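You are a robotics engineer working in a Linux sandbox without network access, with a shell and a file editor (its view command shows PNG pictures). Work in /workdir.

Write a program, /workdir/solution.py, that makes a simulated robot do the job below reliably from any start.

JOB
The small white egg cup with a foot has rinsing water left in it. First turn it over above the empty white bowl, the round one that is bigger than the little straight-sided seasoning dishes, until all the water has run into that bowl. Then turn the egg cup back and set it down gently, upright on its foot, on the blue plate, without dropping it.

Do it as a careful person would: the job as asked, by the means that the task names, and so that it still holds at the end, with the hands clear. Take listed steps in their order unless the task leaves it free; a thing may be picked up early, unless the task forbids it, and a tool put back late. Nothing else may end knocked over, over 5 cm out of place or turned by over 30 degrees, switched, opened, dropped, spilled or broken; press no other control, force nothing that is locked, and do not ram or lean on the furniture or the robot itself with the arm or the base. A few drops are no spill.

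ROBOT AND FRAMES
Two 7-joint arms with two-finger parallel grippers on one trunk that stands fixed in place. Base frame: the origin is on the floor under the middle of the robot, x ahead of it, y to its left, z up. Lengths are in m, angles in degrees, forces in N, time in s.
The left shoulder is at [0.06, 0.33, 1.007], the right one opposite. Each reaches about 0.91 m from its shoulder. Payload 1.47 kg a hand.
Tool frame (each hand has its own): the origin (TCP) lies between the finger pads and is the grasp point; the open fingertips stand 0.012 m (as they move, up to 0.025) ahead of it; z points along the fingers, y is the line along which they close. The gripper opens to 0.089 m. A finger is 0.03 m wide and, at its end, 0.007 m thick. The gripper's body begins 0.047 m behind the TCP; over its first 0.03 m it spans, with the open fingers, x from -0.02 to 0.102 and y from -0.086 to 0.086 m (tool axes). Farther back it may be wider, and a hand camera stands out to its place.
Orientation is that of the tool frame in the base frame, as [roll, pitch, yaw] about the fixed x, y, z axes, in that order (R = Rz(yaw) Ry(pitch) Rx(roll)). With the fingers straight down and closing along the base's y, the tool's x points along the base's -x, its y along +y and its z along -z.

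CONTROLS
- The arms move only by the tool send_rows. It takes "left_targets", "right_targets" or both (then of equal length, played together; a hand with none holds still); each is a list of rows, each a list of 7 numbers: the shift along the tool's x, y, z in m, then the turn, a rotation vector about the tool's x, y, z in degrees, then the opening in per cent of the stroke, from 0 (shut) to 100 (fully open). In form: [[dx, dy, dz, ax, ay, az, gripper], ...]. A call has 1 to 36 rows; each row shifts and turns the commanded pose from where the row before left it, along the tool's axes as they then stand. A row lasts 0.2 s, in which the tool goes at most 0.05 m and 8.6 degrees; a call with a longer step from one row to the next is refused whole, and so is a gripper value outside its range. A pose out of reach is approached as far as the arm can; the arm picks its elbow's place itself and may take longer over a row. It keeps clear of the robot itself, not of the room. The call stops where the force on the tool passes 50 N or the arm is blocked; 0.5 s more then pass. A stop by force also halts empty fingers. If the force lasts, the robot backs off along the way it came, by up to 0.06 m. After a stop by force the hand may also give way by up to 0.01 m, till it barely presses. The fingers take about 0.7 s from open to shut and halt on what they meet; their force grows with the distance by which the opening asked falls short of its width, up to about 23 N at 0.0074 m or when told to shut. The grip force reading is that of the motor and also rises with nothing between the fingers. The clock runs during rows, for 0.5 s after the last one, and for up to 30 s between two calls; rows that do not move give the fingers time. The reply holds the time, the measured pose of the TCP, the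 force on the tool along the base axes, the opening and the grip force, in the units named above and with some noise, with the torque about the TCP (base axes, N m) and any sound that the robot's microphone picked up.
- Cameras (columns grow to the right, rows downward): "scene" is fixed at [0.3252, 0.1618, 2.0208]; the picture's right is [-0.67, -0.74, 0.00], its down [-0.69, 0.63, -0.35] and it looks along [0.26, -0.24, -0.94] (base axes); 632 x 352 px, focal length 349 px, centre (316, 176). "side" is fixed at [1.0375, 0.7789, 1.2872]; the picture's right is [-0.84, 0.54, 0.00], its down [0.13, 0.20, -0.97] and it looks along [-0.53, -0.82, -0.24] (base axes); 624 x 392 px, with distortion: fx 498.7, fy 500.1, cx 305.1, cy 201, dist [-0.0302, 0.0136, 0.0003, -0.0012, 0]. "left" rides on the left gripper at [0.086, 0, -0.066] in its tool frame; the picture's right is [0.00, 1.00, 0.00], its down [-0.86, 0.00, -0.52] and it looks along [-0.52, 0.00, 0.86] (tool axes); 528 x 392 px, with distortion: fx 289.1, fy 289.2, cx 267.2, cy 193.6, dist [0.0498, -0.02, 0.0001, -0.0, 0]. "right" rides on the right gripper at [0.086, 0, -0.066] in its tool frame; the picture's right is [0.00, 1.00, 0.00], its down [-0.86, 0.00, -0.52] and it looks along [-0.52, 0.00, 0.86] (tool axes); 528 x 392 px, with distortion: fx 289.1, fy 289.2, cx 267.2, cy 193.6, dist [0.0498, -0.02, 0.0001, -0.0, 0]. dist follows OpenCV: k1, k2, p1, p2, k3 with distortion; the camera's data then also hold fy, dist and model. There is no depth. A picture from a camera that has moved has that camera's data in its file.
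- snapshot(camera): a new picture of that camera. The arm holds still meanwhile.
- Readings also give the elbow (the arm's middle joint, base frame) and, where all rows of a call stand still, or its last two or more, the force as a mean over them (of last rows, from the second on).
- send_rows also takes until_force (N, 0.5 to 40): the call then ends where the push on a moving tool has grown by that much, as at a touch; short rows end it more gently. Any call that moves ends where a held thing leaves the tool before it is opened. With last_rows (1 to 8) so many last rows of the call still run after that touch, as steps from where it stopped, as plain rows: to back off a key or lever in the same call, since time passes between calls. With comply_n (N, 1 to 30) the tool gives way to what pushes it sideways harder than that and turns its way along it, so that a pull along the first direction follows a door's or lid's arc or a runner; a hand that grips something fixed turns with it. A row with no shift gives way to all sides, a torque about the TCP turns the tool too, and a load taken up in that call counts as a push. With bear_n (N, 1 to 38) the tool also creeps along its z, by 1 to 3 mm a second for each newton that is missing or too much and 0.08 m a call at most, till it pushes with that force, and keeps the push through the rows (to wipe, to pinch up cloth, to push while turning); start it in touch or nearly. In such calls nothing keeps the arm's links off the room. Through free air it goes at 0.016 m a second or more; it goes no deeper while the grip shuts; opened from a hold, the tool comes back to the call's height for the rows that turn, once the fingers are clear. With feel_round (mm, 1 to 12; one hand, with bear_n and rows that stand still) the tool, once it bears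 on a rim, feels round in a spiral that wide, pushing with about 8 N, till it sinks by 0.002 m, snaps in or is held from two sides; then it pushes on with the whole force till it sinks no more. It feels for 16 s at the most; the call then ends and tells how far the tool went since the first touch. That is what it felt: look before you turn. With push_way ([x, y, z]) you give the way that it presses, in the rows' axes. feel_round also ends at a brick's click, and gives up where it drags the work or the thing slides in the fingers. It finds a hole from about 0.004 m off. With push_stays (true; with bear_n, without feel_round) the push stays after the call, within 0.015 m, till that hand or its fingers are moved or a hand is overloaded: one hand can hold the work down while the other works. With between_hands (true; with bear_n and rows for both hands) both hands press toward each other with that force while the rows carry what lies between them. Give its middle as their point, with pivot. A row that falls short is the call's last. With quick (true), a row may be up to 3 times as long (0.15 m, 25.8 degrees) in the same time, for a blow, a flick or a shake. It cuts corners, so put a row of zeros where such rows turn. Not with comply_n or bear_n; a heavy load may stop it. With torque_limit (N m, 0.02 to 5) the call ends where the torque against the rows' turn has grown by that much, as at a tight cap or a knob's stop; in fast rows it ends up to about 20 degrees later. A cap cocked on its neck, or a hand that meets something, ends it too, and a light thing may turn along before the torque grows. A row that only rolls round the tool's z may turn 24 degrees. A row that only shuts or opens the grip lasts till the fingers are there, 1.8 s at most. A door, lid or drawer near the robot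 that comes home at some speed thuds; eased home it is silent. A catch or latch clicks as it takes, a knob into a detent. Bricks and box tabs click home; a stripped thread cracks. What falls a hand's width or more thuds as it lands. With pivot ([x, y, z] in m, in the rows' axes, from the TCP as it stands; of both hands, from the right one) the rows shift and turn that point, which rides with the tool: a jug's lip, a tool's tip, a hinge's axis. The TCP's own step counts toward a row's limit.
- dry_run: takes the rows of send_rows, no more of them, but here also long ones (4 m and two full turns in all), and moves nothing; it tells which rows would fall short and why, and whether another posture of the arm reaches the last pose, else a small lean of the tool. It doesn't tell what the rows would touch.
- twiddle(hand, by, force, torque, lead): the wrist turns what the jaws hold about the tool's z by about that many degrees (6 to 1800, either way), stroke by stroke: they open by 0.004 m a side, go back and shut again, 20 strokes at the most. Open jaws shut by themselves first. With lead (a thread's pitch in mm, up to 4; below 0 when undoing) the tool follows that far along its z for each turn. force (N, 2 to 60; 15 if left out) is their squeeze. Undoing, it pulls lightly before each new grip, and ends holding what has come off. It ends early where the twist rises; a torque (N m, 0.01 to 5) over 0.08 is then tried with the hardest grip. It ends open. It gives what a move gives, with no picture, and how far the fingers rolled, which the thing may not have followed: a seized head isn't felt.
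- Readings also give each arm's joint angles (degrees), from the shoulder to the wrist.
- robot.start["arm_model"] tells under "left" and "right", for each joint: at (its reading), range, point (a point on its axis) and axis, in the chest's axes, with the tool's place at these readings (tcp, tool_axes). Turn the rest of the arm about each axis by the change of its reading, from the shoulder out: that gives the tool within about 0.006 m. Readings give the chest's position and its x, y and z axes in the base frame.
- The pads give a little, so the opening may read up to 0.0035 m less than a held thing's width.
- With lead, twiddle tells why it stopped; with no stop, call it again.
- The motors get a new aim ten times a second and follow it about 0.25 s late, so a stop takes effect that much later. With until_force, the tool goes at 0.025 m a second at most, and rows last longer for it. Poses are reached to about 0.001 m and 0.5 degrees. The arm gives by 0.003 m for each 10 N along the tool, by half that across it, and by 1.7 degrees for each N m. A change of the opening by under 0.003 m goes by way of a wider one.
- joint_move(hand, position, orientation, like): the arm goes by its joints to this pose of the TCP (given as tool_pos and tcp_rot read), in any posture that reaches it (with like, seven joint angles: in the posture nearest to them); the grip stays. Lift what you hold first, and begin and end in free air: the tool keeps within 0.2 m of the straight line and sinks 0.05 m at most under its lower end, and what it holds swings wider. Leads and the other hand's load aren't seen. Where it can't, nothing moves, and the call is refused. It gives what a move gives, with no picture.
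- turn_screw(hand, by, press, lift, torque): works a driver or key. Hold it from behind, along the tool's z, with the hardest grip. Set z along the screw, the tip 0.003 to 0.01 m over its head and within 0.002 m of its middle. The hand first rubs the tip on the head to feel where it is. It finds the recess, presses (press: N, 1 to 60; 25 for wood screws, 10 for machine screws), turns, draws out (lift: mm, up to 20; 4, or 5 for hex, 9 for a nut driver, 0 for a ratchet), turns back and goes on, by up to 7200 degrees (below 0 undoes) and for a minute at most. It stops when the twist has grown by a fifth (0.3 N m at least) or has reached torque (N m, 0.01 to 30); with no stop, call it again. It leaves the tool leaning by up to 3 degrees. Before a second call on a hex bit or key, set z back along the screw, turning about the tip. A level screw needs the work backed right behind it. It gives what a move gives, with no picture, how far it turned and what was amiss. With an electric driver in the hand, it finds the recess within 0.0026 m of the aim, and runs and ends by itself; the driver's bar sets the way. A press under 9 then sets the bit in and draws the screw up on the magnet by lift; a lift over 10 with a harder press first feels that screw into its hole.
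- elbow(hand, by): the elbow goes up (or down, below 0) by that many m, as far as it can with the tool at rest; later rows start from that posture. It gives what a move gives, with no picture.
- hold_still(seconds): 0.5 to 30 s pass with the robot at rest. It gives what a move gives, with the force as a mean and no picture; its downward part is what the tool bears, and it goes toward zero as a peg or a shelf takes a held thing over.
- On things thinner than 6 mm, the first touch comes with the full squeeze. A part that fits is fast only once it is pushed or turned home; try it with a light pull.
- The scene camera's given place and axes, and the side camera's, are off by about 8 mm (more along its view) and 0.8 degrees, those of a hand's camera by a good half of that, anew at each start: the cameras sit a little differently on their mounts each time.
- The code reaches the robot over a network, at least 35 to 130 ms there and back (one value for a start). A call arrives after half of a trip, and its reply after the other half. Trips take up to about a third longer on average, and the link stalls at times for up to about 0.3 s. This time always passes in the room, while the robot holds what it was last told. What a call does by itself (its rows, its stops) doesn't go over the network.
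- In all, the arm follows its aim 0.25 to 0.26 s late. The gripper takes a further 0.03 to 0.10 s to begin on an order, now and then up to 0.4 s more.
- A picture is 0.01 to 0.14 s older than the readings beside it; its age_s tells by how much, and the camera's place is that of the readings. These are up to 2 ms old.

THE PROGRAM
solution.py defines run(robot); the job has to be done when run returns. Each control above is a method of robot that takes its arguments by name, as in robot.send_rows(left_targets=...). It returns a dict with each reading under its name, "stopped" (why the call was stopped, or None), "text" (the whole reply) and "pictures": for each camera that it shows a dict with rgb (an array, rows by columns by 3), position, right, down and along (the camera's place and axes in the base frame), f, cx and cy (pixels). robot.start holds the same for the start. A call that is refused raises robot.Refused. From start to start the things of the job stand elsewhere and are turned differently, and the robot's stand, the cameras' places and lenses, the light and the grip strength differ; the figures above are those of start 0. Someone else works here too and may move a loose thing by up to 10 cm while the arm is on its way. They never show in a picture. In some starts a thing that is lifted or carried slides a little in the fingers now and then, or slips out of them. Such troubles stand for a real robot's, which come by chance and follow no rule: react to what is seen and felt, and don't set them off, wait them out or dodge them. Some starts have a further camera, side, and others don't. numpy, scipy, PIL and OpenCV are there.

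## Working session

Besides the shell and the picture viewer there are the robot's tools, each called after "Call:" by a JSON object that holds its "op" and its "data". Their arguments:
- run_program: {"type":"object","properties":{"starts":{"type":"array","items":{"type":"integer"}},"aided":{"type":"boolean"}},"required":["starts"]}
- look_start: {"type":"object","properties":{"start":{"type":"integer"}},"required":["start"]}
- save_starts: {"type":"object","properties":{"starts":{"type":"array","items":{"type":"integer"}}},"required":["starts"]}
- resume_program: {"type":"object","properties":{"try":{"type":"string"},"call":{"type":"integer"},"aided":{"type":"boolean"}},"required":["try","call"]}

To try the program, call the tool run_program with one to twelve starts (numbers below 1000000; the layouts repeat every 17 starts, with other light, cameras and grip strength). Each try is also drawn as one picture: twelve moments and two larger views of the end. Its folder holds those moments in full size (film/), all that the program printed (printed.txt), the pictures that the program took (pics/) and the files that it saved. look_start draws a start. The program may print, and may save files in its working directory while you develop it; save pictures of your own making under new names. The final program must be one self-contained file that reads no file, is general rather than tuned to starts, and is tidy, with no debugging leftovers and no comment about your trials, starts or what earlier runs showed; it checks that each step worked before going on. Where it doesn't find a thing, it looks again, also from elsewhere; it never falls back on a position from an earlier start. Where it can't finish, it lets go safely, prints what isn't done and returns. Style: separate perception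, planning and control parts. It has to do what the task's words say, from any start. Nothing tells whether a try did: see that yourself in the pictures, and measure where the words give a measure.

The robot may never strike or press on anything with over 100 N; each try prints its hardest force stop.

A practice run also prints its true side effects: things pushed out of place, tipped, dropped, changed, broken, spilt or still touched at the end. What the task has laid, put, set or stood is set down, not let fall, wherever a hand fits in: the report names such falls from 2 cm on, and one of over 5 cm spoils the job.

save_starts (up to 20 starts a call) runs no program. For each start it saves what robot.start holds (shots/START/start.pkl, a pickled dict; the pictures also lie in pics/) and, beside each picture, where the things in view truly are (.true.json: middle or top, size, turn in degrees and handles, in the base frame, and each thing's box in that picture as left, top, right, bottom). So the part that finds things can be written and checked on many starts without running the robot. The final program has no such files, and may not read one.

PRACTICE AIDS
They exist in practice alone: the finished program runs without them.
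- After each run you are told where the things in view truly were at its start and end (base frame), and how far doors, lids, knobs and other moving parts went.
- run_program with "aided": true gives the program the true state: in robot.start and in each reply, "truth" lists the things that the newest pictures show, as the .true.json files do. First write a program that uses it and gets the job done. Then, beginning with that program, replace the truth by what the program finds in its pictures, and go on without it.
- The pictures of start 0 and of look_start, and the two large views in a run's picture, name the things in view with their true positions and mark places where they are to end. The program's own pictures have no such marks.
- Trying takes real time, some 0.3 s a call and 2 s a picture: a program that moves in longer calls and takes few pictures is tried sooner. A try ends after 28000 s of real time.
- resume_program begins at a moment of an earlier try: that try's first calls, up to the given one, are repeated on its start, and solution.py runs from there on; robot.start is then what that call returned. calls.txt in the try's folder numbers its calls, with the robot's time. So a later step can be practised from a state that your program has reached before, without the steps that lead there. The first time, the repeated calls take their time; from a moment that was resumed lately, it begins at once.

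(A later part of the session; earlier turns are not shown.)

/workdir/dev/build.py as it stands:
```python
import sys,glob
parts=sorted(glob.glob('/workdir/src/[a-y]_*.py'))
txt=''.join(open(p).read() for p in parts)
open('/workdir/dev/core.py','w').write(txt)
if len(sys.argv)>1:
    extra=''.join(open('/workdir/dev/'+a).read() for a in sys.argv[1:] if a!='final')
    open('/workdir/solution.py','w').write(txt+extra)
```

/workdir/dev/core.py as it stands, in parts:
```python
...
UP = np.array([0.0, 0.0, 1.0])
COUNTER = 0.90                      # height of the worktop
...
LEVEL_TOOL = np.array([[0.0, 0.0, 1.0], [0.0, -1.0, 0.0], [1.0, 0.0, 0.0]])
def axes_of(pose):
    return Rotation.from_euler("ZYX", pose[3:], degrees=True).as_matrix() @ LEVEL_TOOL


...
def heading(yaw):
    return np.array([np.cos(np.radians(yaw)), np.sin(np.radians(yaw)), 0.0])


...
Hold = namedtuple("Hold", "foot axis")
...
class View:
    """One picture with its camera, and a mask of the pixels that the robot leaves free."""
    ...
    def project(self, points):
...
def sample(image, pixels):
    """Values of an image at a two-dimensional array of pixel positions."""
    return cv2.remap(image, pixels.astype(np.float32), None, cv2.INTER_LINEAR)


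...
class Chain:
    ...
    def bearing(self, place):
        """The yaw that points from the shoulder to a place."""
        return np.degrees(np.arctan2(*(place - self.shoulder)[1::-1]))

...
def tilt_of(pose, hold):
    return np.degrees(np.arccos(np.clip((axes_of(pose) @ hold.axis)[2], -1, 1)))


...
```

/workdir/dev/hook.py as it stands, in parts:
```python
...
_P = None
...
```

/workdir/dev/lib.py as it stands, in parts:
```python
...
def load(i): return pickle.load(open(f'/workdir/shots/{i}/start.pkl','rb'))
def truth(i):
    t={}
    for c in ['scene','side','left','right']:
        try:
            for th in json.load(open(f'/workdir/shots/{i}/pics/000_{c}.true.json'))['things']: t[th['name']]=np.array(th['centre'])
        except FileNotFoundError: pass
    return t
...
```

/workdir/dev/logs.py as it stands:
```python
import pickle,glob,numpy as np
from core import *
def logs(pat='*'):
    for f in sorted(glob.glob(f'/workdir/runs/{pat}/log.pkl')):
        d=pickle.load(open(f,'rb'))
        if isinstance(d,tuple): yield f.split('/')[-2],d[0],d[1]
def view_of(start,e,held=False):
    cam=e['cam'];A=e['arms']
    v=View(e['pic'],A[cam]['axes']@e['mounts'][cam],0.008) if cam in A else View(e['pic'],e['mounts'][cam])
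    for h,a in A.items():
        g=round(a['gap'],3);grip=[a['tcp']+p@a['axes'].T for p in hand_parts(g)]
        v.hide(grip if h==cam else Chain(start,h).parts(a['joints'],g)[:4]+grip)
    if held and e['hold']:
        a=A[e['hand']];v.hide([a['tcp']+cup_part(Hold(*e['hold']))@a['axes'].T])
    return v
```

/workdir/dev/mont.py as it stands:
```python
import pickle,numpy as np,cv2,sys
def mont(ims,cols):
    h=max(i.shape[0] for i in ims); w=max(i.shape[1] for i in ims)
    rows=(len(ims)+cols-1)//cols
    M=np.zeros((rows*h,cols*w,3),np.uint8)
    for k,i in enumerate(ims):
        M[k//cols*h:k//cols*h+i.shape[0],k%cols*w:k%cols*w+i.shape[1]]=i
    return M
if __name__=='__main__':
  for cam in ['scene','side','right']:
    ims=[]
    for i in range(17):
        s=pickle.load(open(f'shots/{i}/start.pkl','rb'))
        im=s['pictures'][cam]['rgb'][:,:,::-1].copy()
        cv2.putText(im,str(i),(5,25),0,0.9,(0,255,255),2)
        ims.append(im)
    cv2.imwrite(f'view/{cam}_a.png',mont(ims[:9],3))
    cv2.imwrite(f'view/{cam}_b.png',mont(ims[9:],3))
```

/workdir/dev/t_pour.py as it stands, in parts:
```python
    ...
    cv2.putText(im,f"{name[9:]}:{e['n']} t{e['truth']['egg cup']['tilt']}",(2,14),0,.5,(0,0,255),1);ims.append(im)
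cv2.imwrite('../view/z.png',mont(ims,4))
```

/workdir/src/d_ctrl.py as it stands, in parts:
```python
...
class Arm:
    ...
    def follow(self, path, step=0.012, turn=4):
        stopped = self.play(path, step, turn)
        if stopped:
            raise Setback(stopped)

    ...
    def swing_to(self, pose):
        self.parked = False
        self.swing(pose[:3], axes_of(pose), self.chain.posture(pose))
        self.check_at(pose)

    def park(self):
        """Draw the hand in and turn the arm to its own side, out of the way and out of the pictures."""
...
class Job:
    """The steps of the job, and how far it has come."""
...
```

View /workdir/view/z.png

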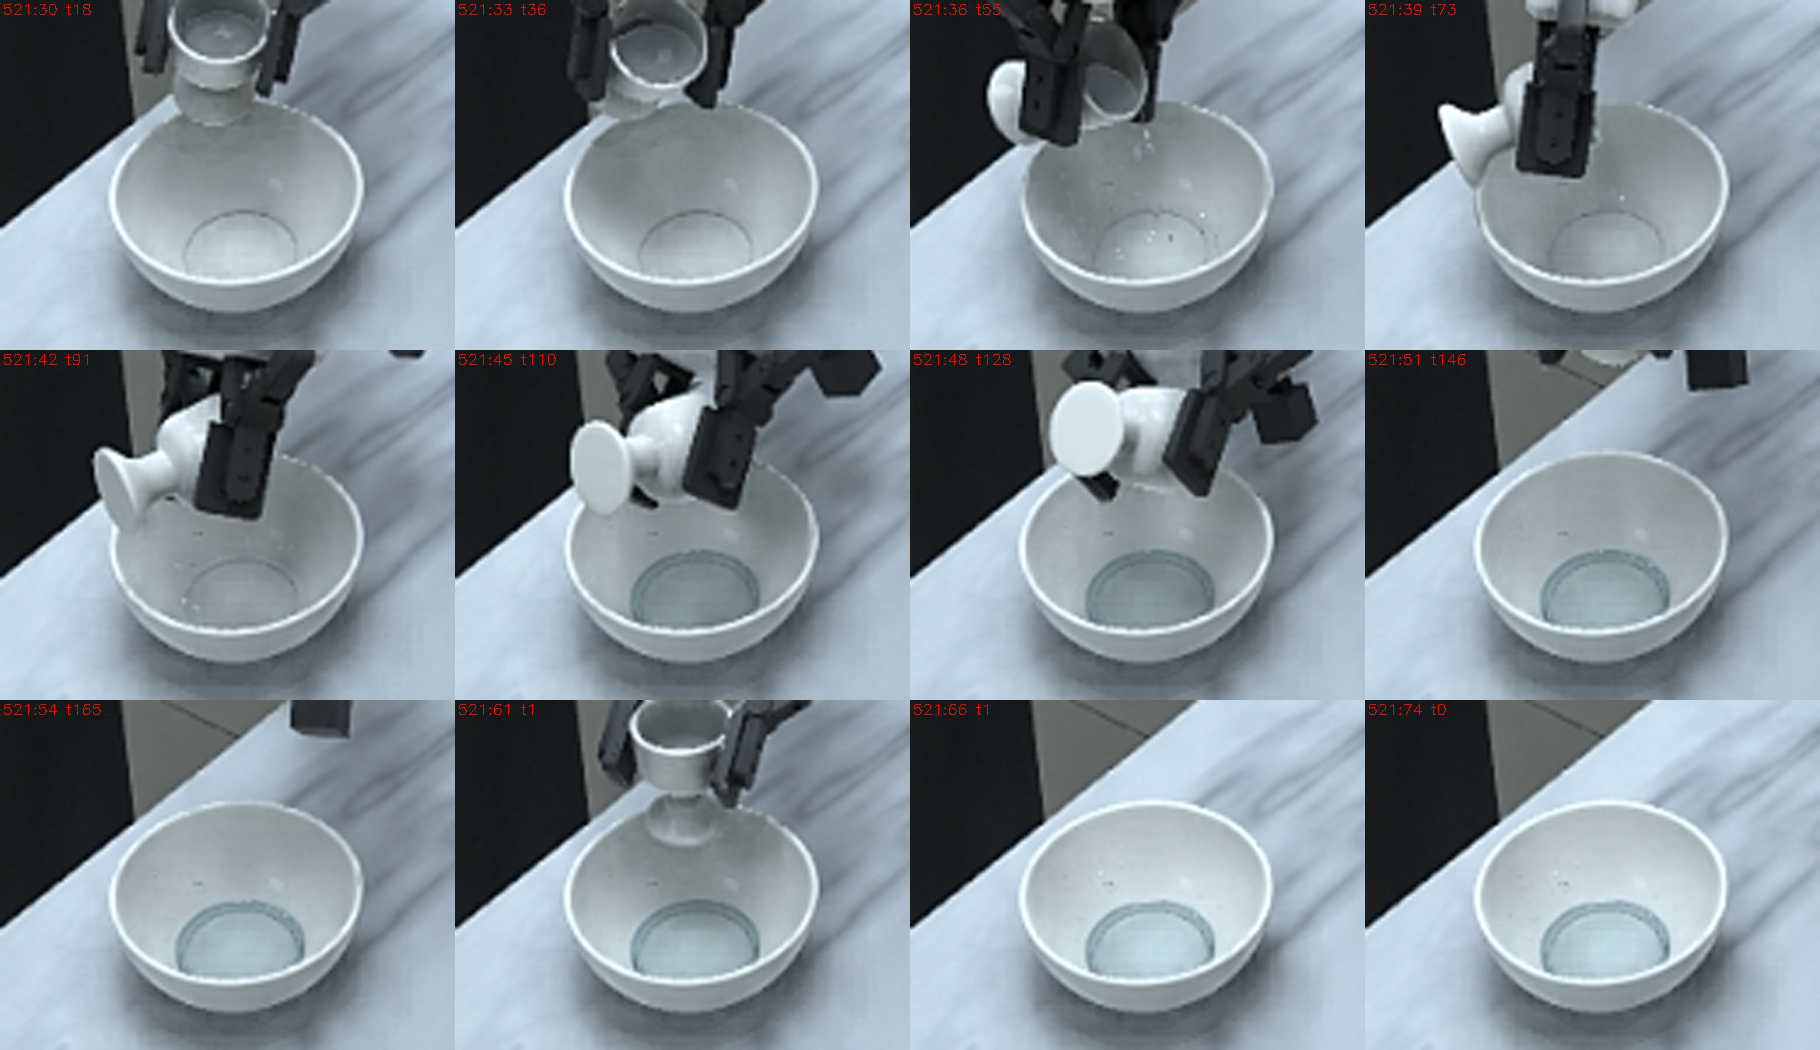

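View /workdir/runs/016_start521/film.png

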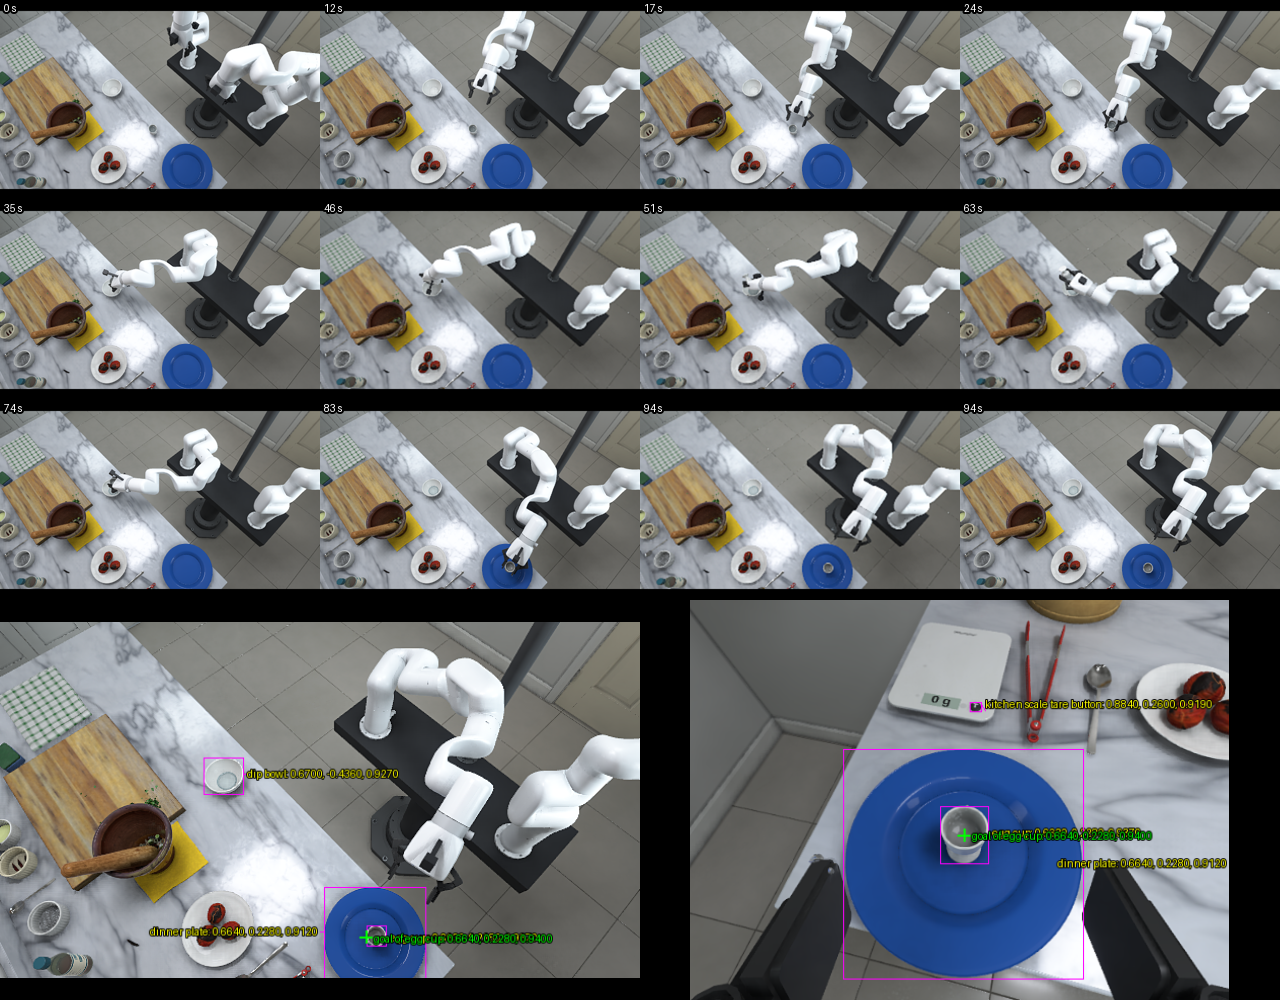

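```bash
cd /workdir/dev && cat > t_fw.py <<'E'
from logs import *
from mont import mont
import sys
ims=[]
for pat in sys.argv[1:]:
 for name,start,L in logs(pat):
  H=[e for e in L if e['cam']==e['hand'] and e['hold']]
  dt=np.diff([e['n'] for e in H]);
  k=max(i for i,e in enumerate(H) if 15<tilt_of(np.r_[0,0,0,Rotation.from_matrix(e['arms'][e['hand']]['axes']@LEVEL_TOOL.T).as_euler('ZYX',degrees=True)],Hold(*e['hold']))) if any(e['truth']['egg cup']['tilt']>15 for e in H) else None
  if k is None or k+1>=len(H): continue
  e=H[k+1]
  im=e['pic']['rgb'][212:392,135:400,::-1].astype(float);im=(255*(im/255)**.6).astype(np.uint8)
  im=cv2.resize(im,None,fx=1.7,fy=1.7,interpolation=cv2.INTER_CUBIC)
  cv2.putText(im,f"{name}:{e['n']}",(2,14),0,.5,(0,0,255),1);ims.append(im)
cv2.imwrite('../view/z.png',mont(ims[:16],4))
E
python3 t_fw.py '016*' '015*' '014_start2*'
```

```text
(no output)
```

View /workdir/view/z.png

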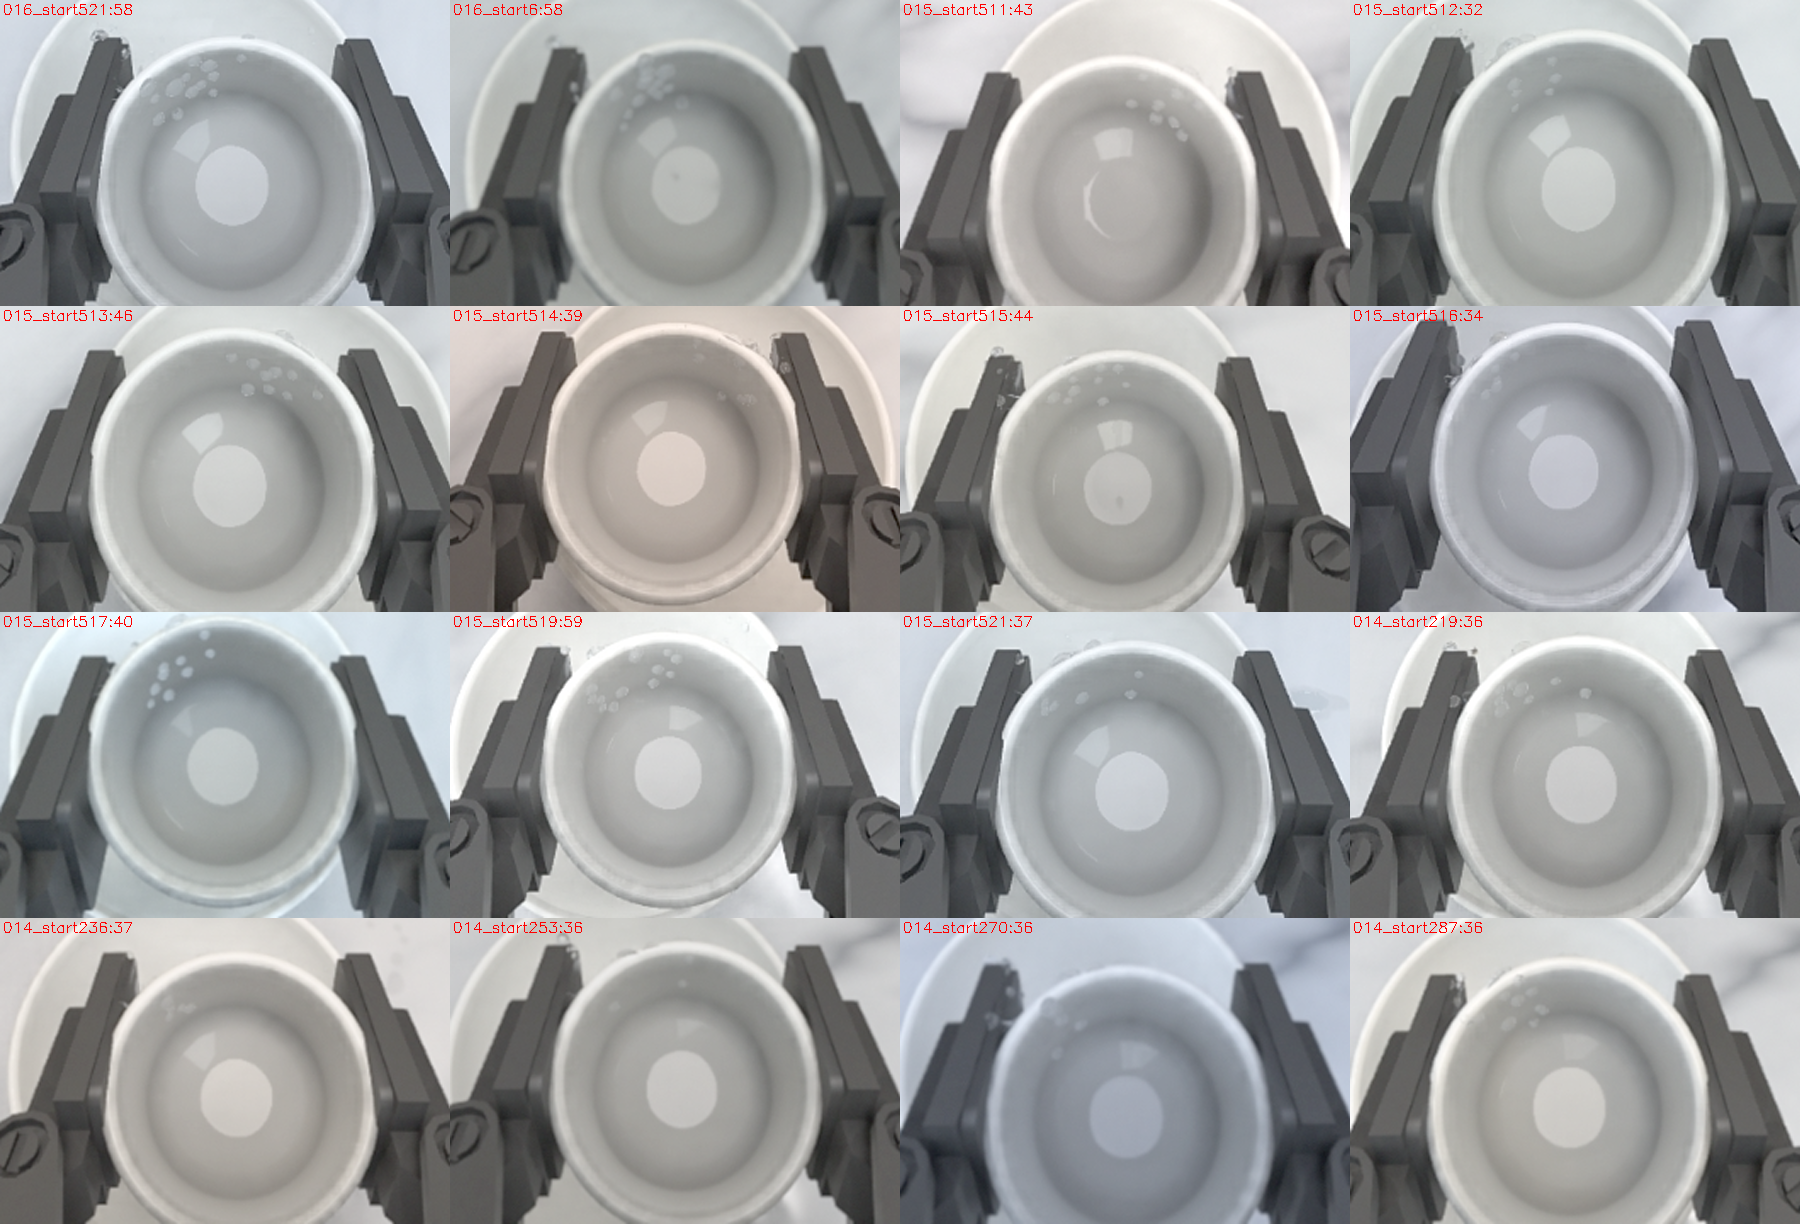

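```bash
cd /workdir/dev && cat > t_spill.py <<'E'
# plan view round the bowl, from the hand's camera before and after the pour (same pose), and their difference
from logs import *
from mont import mont
import sys
ims=[]
def tilt(e): return tilt_of(np.r_[0,0,0,Rotation.from_matrix(e['arms'][e['hand']]['axes']@LEVEL_TOOL.T).as_euler('ZYX',degrees=True)],Hold(*e['hold']))
for pat in sys.argv[1:]:
 for name,start,L in logs(pat):
  H=[e for e in L if e['cam']==e['hand'] and e['hold']]
  K=[i for i,e in enumerate(H) if tilt(e)>15]
  if not K or K[-1]+1>=len(H): continue
  a,b=H[K[0]-1],H[K[-1]+1]
  A,B=(cv2.GaussianBlur(e['pic']['rgb'].astype(np.float32),(0,0),.8) for e in(a,b))
  W=np.eye(2,3,dtype=np.float32)
  try: _,W=cv2.findTransformECC(B.mean(2),A.mean(2),W,cv2.MOTION_AFFINE,(3,40,1e-5),(np.arange(392)[:,None]*np.ones(528)<215).astype(np.uint8),3)
  except cv2.error: pass
  A=cv2.warpAffine(A,W,(528,392),flags=cv2.INTER_LINEAR|cv2.WARP_INVERSE_MAP)
  D=np.log((B+10)/(A+10)).mean(2);D-=np.median(D)
  im=np.clip(128+D*900,0,255).astype(np.uint8)[150:392,60:470]
  im=cv2.cvtColor(im,cv2.COLOR_GRAY2BGR)
  cv2.putText(im,f"{name}",(2,14),0,.5,(0,0,255),1);ims.append(im)
cv2.imwrite('../view/z.png',mont(ims[:20],4))
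E
python3 t_spill.py '016*' '015*' '014*'
```

```text
(no output)
```

View /workdir/view/z.png

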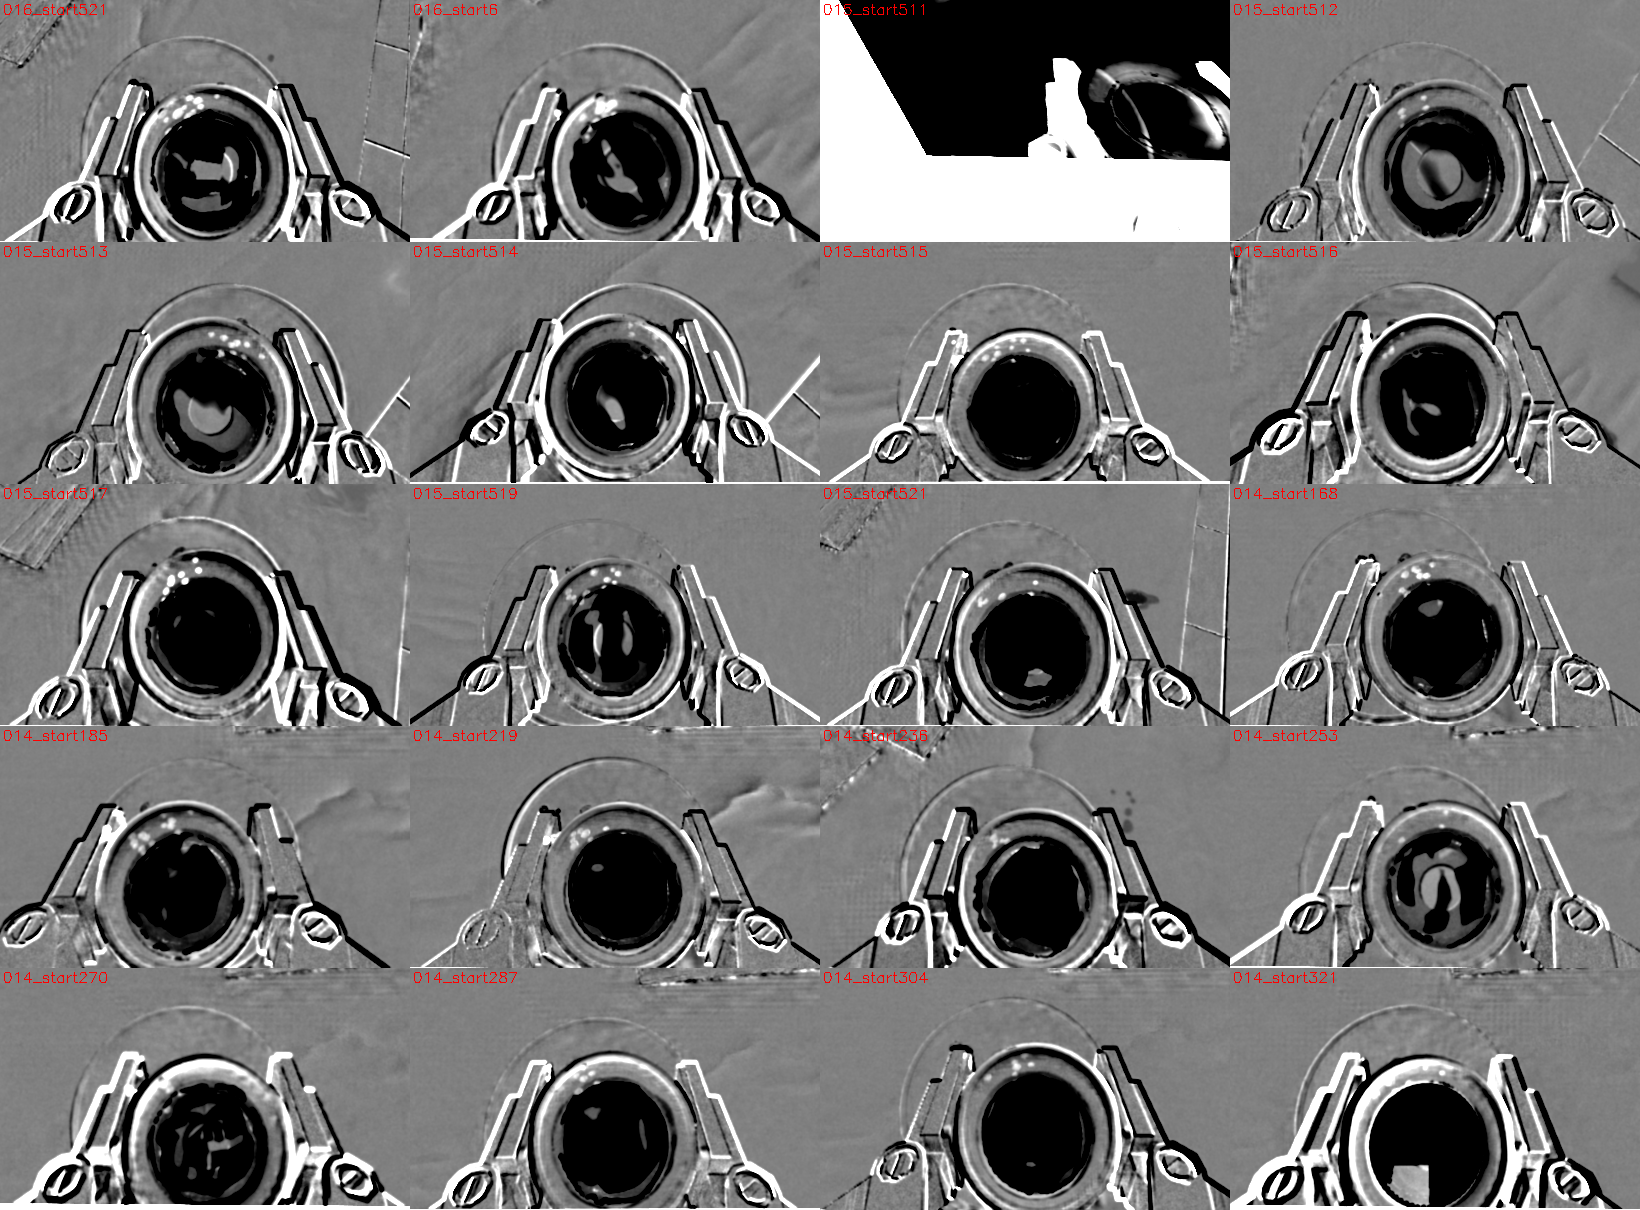

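```bash
cd /workdir && cat > dev/inspect_.py <<'E'


# ---- practice-only: the same views round the bowl before and after the job ----
_do = Job.do
_survey = Job.survey
_shots = {}


def _inspect(job, tag):
    bowl = _shots.setdefault("bowl", np.array([*_P.truth["dip bowl"]["centre"][:2], COUNTER]))
    arm = job.arms["right"]
    job.arms["left"].park()
    for k, yaw in enumerate((-35, 35)):
        yaw = yaw + arm.chain.bearing(bowl)
        pose = np.r_[bowl + 0.16 * UP - 0.10 * heading(yaw), yaw, 35, 0]
        if k == 0:
            arm.swing_to(pose)
        else:
            arm.follow([pose], 0.03, 8)
        _shots[tag, k] = dict(_P._robot.snapshot(camera="right")["pictures"]["right"])
    _shots["mount"] = job.cameras.errors["right"], arm.axes


def _survey2(self):
    _survey(self)
    _inspect(self, "before")


def _do2(self):
    _do(self)
    _inspect(self, "after")
    _pickle.dump(_shots, open("inspect.pkl", "wb"))


Job.survey, Job.do = _survey2, _do2
_pp = plan_pour


def plan_pour(*a):
    p = _pp(*a)
    if p and _P.job.hold:
        _shots["pour"] = p.path, tuple(_P.job.hold)
    return p
E
cat > dev/t_insp.py <<'E'
from logs import *
from mont import mont
import sys
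ims=[]
for pat in sys.argv[1:]:
 for f in sorted(glob.glob(f'/workdir/runs/{pat}/inspect.pkl')):
  S=pickle.load(open(f,'rb'));bowl=S['bowl'];c=.0008;g=np.arange(-.16,.16,c)
  G=np.stack([*np.meshgrid(bowl[0]-g,bowl[1]-g,indexing='ij'),np.full((len(g),)*2,COUNTER)],-1);Ds=[]
  for k in(0,1):
    P=[]
    for tag in('before','after'):
        v=View(S[tag,k]);P.append(sample(np.log(v.channels['grey']+10),v.project(G)))
    ok=(P[0]>3.6)&(P[1]>3.6);ok=cv2.erode(ok.astype(np.uint8),np.ones((7,7)))
    W=np.eye(2,3,dtype=np.float32)
    try: _,W=cv2.findTransformECC(P[1],P[0],W,cv2.MOTION_AFFINE,(3,40,1e-5),ok,3)
    except cv2.error: pass
    D=P[1]-cv2.warpAffine(P[0],W,P[0].shape,flags=cv2.INTER_LINEAR|cv2.WARP_INVERSE_MAP)
    D=cv2.GaussianBlur(D,(0,0),1);D-=np.median(D[ok>0]);Ds.append(D*ok)
  D=np.minimum(*Ds)
  im=cv2.cvtColor(np.clip(170+D*1100,0,255).astype(np.uint8),cv2.COLOR_GRAY2BGR)
  px=lambda p:(int((bowl[1]-p[1]+.16)/c),int((bowl[0]-p[0]+.16)/c))
  cv2.circle(im,px(bowl),int(.0625/c),(0,200,0),1)
  path,hold=S['pour'];hold=Hold(*hold)
  for p in path[1:]:
    t=tilt_of(p,hold)
    if 40<t<115: cv2.circle(im,px(p[:3]+axes_of(p)@hold.foot),2,(255,0,0) if t<75 else (255,0,255),-1)
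  cv2.putText(im,f.split('/')[-2],(2,14),0,.5,(0,0,255),1);ims.append(im)
cv2.imwrite('../view/z.png',mont(ims[:20],4))
E
python3 dev/build.py hook.py inspect_.py
```

```text
(no output)
```

Call:
{"op": "run_program", "data": {"starts": [521,236,11,0,9,12,13,16], "aided": true}}

```text
start 521: the program ran to its end; ended at 91 s after 61 calls; force stops 0; side effects: none; picture: runs/017_start521/film.png
truly, at the start (base frame, m): egg cup middle [0.659, -0.055, 0.931], turned -144.0 degrees; dip bowl middle [0.67, -0.436, 0.927], turned 30.0 degrees; dinner plate middle [0.664, 0.228, 0.912], turned 101.0 degrees
truly, at the end (base frame, m): egg cup middle [0.663, 0.229, 0.937], turned -124.0 degrees; dip bowl middle [0.67, -0.436, 0.927], turned 30.0 degrees; dinner plate middle [0.664, 0.228, 0.912], turned 101.0 degrees; top drawer middle [0.797, -0.5, 0.779], slid to 0.0 (shut 0.0, open 0.475); roasted shallot piece middle [0.933, -0.362, 0.957], turned -108.0 degrees; spring onion slice middle [0.946, -0.367, 0.952], turned -168.0 degrees; roasted shallot piece middle [0.945, -0.348, 0.955], turned 48.0 degrees; roasted shallot piece middle [0.958, -0.348, 0.947], turned 56.0 degrees; clay mortar middle [0.98, -0.38, 0.984], turned -90.0 degrees; yellow cloth middle [0.967, -0.348, 0.903], its own corners [[0.874, -0.255, 0.903], [0.868, -0.432, 0.903], [1.055, -0.438, 0.906], [1.06, -0.262, 0.903]], 100% lying open
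truly, parts that move: top drawer slides from 0 (shut) to 475 (open) mm: 0 at the start, 0 to 0 on the way, 0 at the end; kitchen scale tare button slides from 0 (shut) to 2 (open) mm: -0 at the start, -0 to -0 on the way, -0 at the end; second drawer slides from 0 (shut) to 475 (open) mm: 0 at the start, 0 to 0 on the way, 0 at the end
Done: the egg cup is emptied into the bowl and stands on the plate.

start 236: the program ran to its end; ended at 127 s after 97 calls; force stops 0; side effects: none; picture: runs/017_start236/film.png
truly, at the start (base frame, m): egg cup middle [0.819, -0.182, 0.931], turned 162.0 degrees; dip bowl middle [0.759, -0.347, 0.927], turned -143.0 degrees; dinner plate middle [0.744, 0.337, 0.912], turned -178.0 degrees
truly, at the end (base frame, m): egg cup middle [0.745, 0.338, 0.937], turned -142.0 degrees; dip bowl middle [0.759, -0.347, 0.927], turned -143.0 degrees; dinner plate middle [0.744, 0.337, 0.912], turned -178.0 degrees; roasted shallot piece middle [0.995, -0.298, 0.955], turned 47.0 degrees; roasted shallot piece middle [1.015, -0.355, 0.941], turned -6.0 degrees; roasted shallot piece middle [1.008, -0.298, 0.947], turned 56.0 degrees; clay mortar middle [1.03, -0.331, 0.984], turned -90.0 degrees; yellow cloth middle [1.017, -0.299, 0.903], its own corners [[0.924, -0.205, 0.903], [0.918, -0.382, 0.903], [1.105, -0.388, 0.906], [1.11, -0.212, 0.903]], 100% lying open; wooden pestle middle [1.09, -0.303, 1.061], turned -168.0 degrees
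truly, parts that move: top drawer slides from 0 (shut) to 475 (open) mm: 0 at the start, 0 to 0 on the way, 0 at the end; second drawer slides from 0 (shut) to 475 (open) mm: 0 at the start, 0 to 0 on the way, 0 at the end; kitchen scale tare button slides from 0 (shut) to 2 (open) mm: -0 at the start, -0 to -0 on the way, -0 at the end
Done: the egg cup is emptied into the bowl and stands on the plate.

start 11: the program ran to its end; ended at 91 s after 61 calls; force stops 0; side effects: none; picture: runs/017_start11/film.png
truly, at the start (base frame, m): egg cup middle [0.659, -0.055, 0.931], turned -144.0 degrees; dip bowl middle [0.67, -0.436, 0.927], turned 30.0 degrees; dinner plate middle [0.664, 0.228, 0.912], turned 101.0 degrees
truly, at the end (base frame, m): egg cup middle [0.667, 0.229, 0.937], turned -125.0 degrees; dip bowl middle [0.67, -0.436, 0.927], turned 31.0 degrees; dinner plate middle [0.664, 0.228, 0.912], turned 101.0 degrees; top drawer middle [0.797, -0.5, 0.779], slid to 0.0 (shut 0.0, open 0.475); clay mortar middle [0.98, -0.38, 0.984], turned -90.0 degrees; yellow cloth middle [0.967, -0.348, 0.903], its own corners [[0.874, -0.255, 0.903], [0.868, -0.432, 0.903], [1.055, -0.438, 0.906], [1.06, -0.262, 0.903]], 100% lying open
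truly, parts that move: top drawer slides from 0 (shut) to 475 (open) mm: 0 at the start, 0 to 0 on the way, 0 at the end; kitchen scale tare button slides from 0 (shut) to 2 (open) mm: -0 at the start, -0 to -0 on the way, -0 at the end; second drawer slides from 0 (shut) to 475 (open) mm: 0 at the start, 0 to 0 on the way, 0 at the end
Done: the egg cup is emptied into the bowl and stands on the plate.

start 0: the program ran to its end; ended at 89 s after 60 calls; force stops 0; side effects: none; picture: runs/017_start0/film.png
truly, at the start (base frame, m): egg cup middle [0.654, -0.078, 0.931], turned 21.0 degrees; dip bowl middle [0.692, -0.36, 0.927], turned 20.0 degrees; dinner plate middle [0.665, 0.244, 0.912], turned -167.0 degrees
truly, at the end (base frame, m): egg cup middle [0.665, 0.244, 0.937], turned 42.0 degrees; dip bowl middle [0.692, -0.36, 0.927], turned 20.0 degrees; dinner plate middle [0.665, 0.244, 0.912], turned -167.0 degrees; top drawer middle [0.797, -0.45, 0.779], slid to 0.0 (shut 0.0, open 0.475); clay mortar middle [0.98, -0.331, 0.984], turned -90.0 degrees; yellow cloth middle [0.967, -0.299, 0.903], its own corners [[0.874, -0.205, 0.903], [0.868, -0.382, 0.903], [1.055, -0.388, 0.906], [1.06, -0.212, 0.903]], 100% lying open; wooden pestle middle [1.04, -0.303, 1.061], turned -168.0 degrees
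truly, parts that move: top drawer slides from 0 (shut) to 475 (open) mm: 0 at the start, 0 to 0 on the way, 0 at the end; second drawer slides from 0 (shut) to 475 (open) mm: 0 at the start, 0 to 0 on the way, 0 at the end; kitchen scale tare button slides from 0 (shut) to 2 (open) mm: -0 at the start, -0 to -0 on the way, -0 at the end
Done: the egg cup is emptied into the bowl and stands on the plate.

start 9: the program ran to its end; ended at 92 s after 61 calls; force stops 0; side effects: none; picture: runs/017_start9/film.png
truly, at the start (base frame, m): egg cup middle [0.588, 0.049, 0.931], turned 10.0 degrees; dip bowl middle [0.655, -0.293, 0.927], turned 169.0 degrees; dinner plate middle [0.71, 0.26, 0.912], turned -90.0 degrees
truly, at the end (base frame, m): egg cup middle [0.71, 0.26, 0.937], turned 31.0 degrees; dip bowl middle [0.655, -0.293, 0.927], turned 169.0 degrees; dinner plate middle [0.71, 0.26, 0.912], turned -90.0 degrees; top drawer middle [0.797, -0.4, 0.779], slid to 0.0 (shut 0.0, open 0.475); clay mortar middle [0.98, -0.28, 0.984], turned -90.0 degrees; yellow cloth middle [0.967, -0.248, 0.903], its own corners [[0.874, -0.155, 0.903], [0.868, -0.332, 0.903], [1.055, -0.338, 0.906], [1.06, -0.162, 0.903]], 100% lying open
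truly, parts that move: top drawer slides from 0 (shut) to 475 (open) mm: 0 at the start, 0 to 0 on the way, 0 at the end; kitchen scale tare button slides from 0 (shut) to 2 (open) mm: -0 at the start, -0 to -0 on the way, -0 at the end; second drawer slides from 0 (shut) to 475 (open) mm: 0 at the start, 0 to 0 on the way, 0 at the end
Done: the egg cup is emptied into the bowl and stands on the plate.

start 12: the program ran to its end; ended at 88 s after 60 calls; force stops 0; side effects: none; picture: runs/017_start12/film.png
truly, at the start (base frame, m): egg cup middle [0.63, -0.065, 0.931], turned 111.0 degrees; dip bowl middle [0.724, -0.379, 0.927], turned 37.0 degrees; dinner plate middle [0.672, 0.142, 0.912], turned 101.0 degrees
truly, at the end (base frame, m): egg cup middle [0.674, 0.143, 0.937], turned 124.0 degrees; dip bowl middle [0.724, -0.379, 0.927], turned 37.0 degrees; dinner plate middle [0.672, 0.142, 0.912], turned 101.0 degrees; top drawer middle [0.797, -0.5, 0.779], slid to 0.0 (shut 0.0, open 0.475); clay mortar middle [0.98, -0.381, 0.984], turned -90.0 degrees; yellow cloth middle [0.967, -0.349, 0.903], its own corners [[0.874, -0.255, 0.903], [0.868, -0.432, 0.903], [1.055, -0.438, 0.906], [1.06, -0.262, 0.903]], 100% lying open; wooden pestle middle [1.04, -0.353, 1.061], turned -168.0 degrees
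truly, parts that move: top drawer slides from 0 (shut) to 475 (open) mm: 0 at the start, 0 to 0 on the way, 0 at the end; kitchen scale tare button slides from 0 (shut) to 2 (open) mm: -0 at the start, -0 to -0 on the way, -0 at the end; second drawer slides from 0 (shut) to 475 (open) mm: 0 at the start, 0 to 0 on the way, 0 at the end
Done: the egg cup is emptied into the bowl and stands on the plate.

start 13: the program ran to its end; ended at 91 s after 61 calls; force stops 0; side effects: none; picture: runs/017_start13/film.png
truly, at the start (base frame, m): egg cup middle [0.721, -0.056, 0.931], turned -33.0 degrees; dip bowl middle [0.709, -0.228, 0.927], turned 83.0 degrees; dinner plate middle [0.655, 0.323, 0.912], turned 3.0 degrees
truly, at the end (base frame, m): egg cup middle [0.655, 0.322, 0.937], turned 21.0 degrees; dip bowl middle [0.709, -0.228, 0.927], turned 83.0 degrees; dinner plate middle [0.655, 0.323, 0.912], turned 3.0 degrees; spring onion slice middle [0.938, -0.351, 0.95], turned -125.0 degrees; roasted shallot piece middle [0.945, -0.298, 0.955], turned 48.0 degrees; spring onion slice middle [0.946, -0.317, 0.952], turned -168.0 degrees; roasted shallot piece middle [0.958, -0.298, 0.947], turned 56.0 degrees; roasted shallot piece middle [0.95, -0.364, 0.943], turned -50.0 degrees; spring onion slice middle [0.961, -0.35, 0.954], turned 155.0 degrees; roasted shallot piece middle [0.965, -0.355, 0.941], turned -6.0 degrees; clay mortar middle [0.98, -0.33, 0.984], turned -90.0 degrees; top drawer middle [0.797, -0.45, 0.779], slid to 0.0 (shut 0.0, open 0.475); yellow cloth middle [0.967, -0.298, 0.903], its own corners [[0.874, -0.205, 0.903], [0.868, -0.382, 0.903], [1.055, -0.388, 0.906], [1.06, -0.212, 0.903]], 100% lying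 open; roasted shallot piece middle [1.006, -0.357, 0.939], turned -5.0 degrees; wooden pestle middle [1.04, -0.302, 1.061], turned -168.0 degrees; roasted tomato middle [0.942, -0.062, 0.925], turned 35.0 degrees
truly, parts that move: top drawer slides from 0 (shut) to 475 (open) mm: 0 at the start, 0 to 0 on the way, 0 at the end; kitchen scale tare button slides from 0 (shut) to 2 (open) mm: -0 at the start, -0 to -0 on the way, -0 at the end
Done: the egg cup is emptied into the bowl and stands on the plate.

start 16: the program ran to its end; ended at 86 s after 60 calls; force stops 0; side effects: none; picture: runs/017_start16/film.png
truly, at the start (base frame, m): egg cup middle [0.717, -0.087, 0.931], turned 131.0 degrees; dip bowl middle [0.73, -0.416, 0.927], turned -40.0 degrees; dinner plate middle [0.76, 0.21, 0.912], turned -90.0 degrees
truly, at the end (base frame, m): egg cup middle [0.758, 0.21, 0.937], turned 178.0 degrees; dip bowl middle [0.73, -0.416, 0.927], turned -40.0 degrees; dinner plate middle [0.76, 0.21, 0.912], turned -90.0 degrees; top drawer middle [0.847, -0.45, 0.779], slid to 0.0 (shut 0.0, open 0.475); clay mortar middle [1.03, -0.331, 0.984], turned -90.0 degrees; yellow cloth middle [1.017, -0.299, 0.903], its own corners [[0.924, -0.205, 0.903], [0.918, -0.382, 0.903], [1.105, -0.388, 0.906], [1.11, -0.212, 0.903]], 100% lying open
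truly, parts that move: top drawer slides from 0 (shut) to 475 (open) mm: 0 at the start, 0 to 0 on the way, 0 at the end; second drawer slides from 0 (shut) to 475 (open) mm: 0 at the start, 0 to 0 on the way, 0 at the end; kitchen scale tare button slides from 0 (shut) to 2 (open) mm: -0 at the start, -0 to -0 on the way, -0 at the end
Done: the egg cup is emptied into the bowl and stands on the plate.
```

```bash
cd /workdir/dev && python3 t_insp.py '017*'
```

```text
(no output)
```

View /workdir/view/z.png

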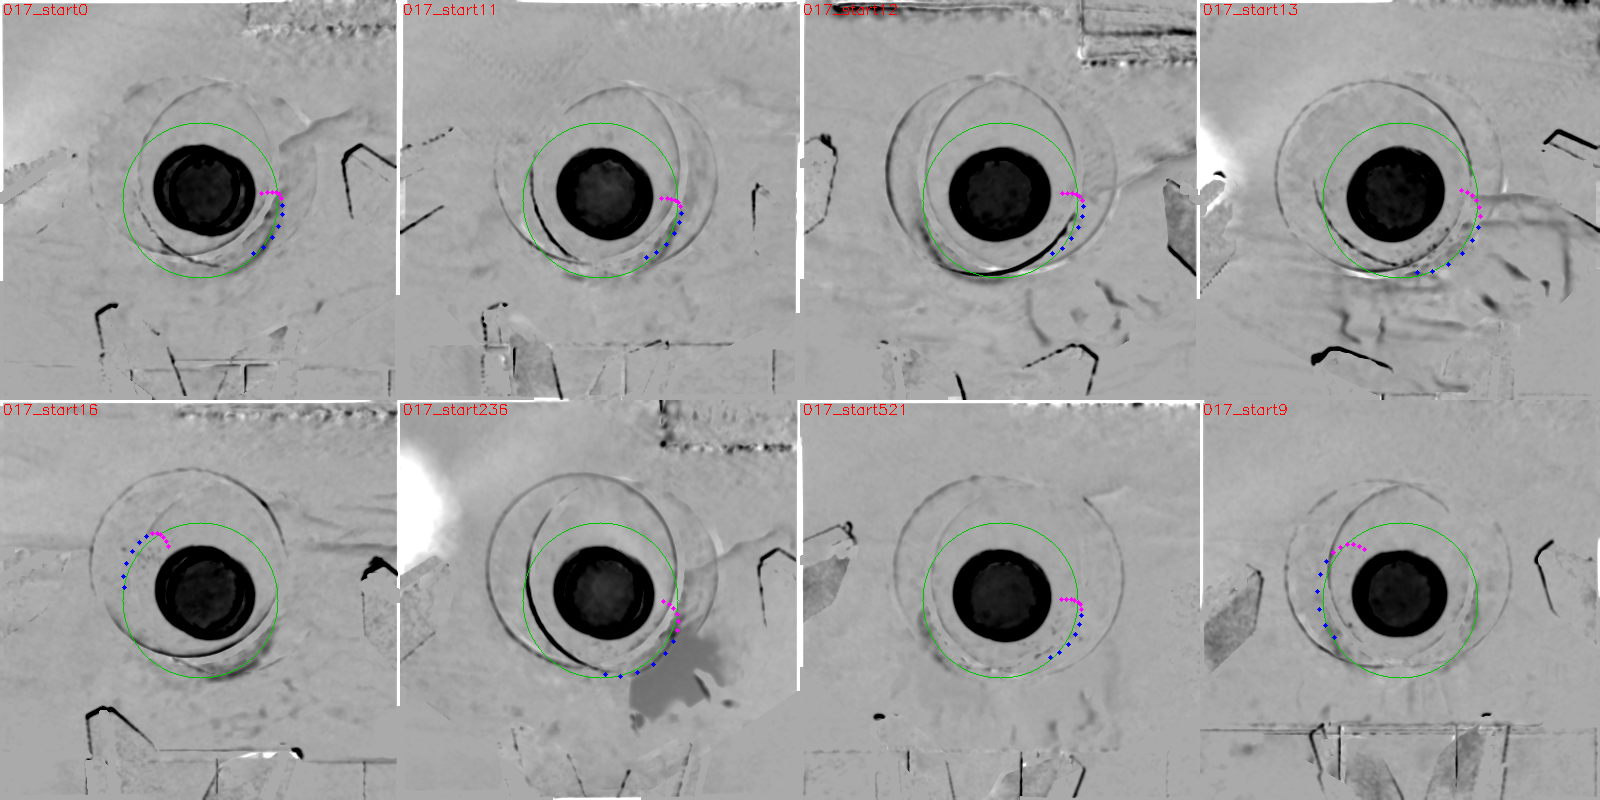

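```bash
cd /workdir/dev && python3 - <<'E'
from logs import *
from mont import mont
ims=[]
for n in ('236','13'):
  S=pickle.load(open(f'/workdir/runs/017_start{n}/inspect.pkl','rb'))
  for k in(0,1):
    for tag in('before','after'):
        im=S[tag,k]['rgb'][70:330,90:450,::-1].astype(float);m=np.median(im);im=np.clip((im-m)*2+150,0,255).astype(np.uint8);im=cv2.resize(im,None,fx=1.25,fy=1.25);cv2.putText(im,f'{n} {tag}',(2,14),0,.5,(0,0,255),1);ims.append(im)
cv2.imwrite('../view/z.png',mont(ims,4))
E
```

```text
(no output)
```

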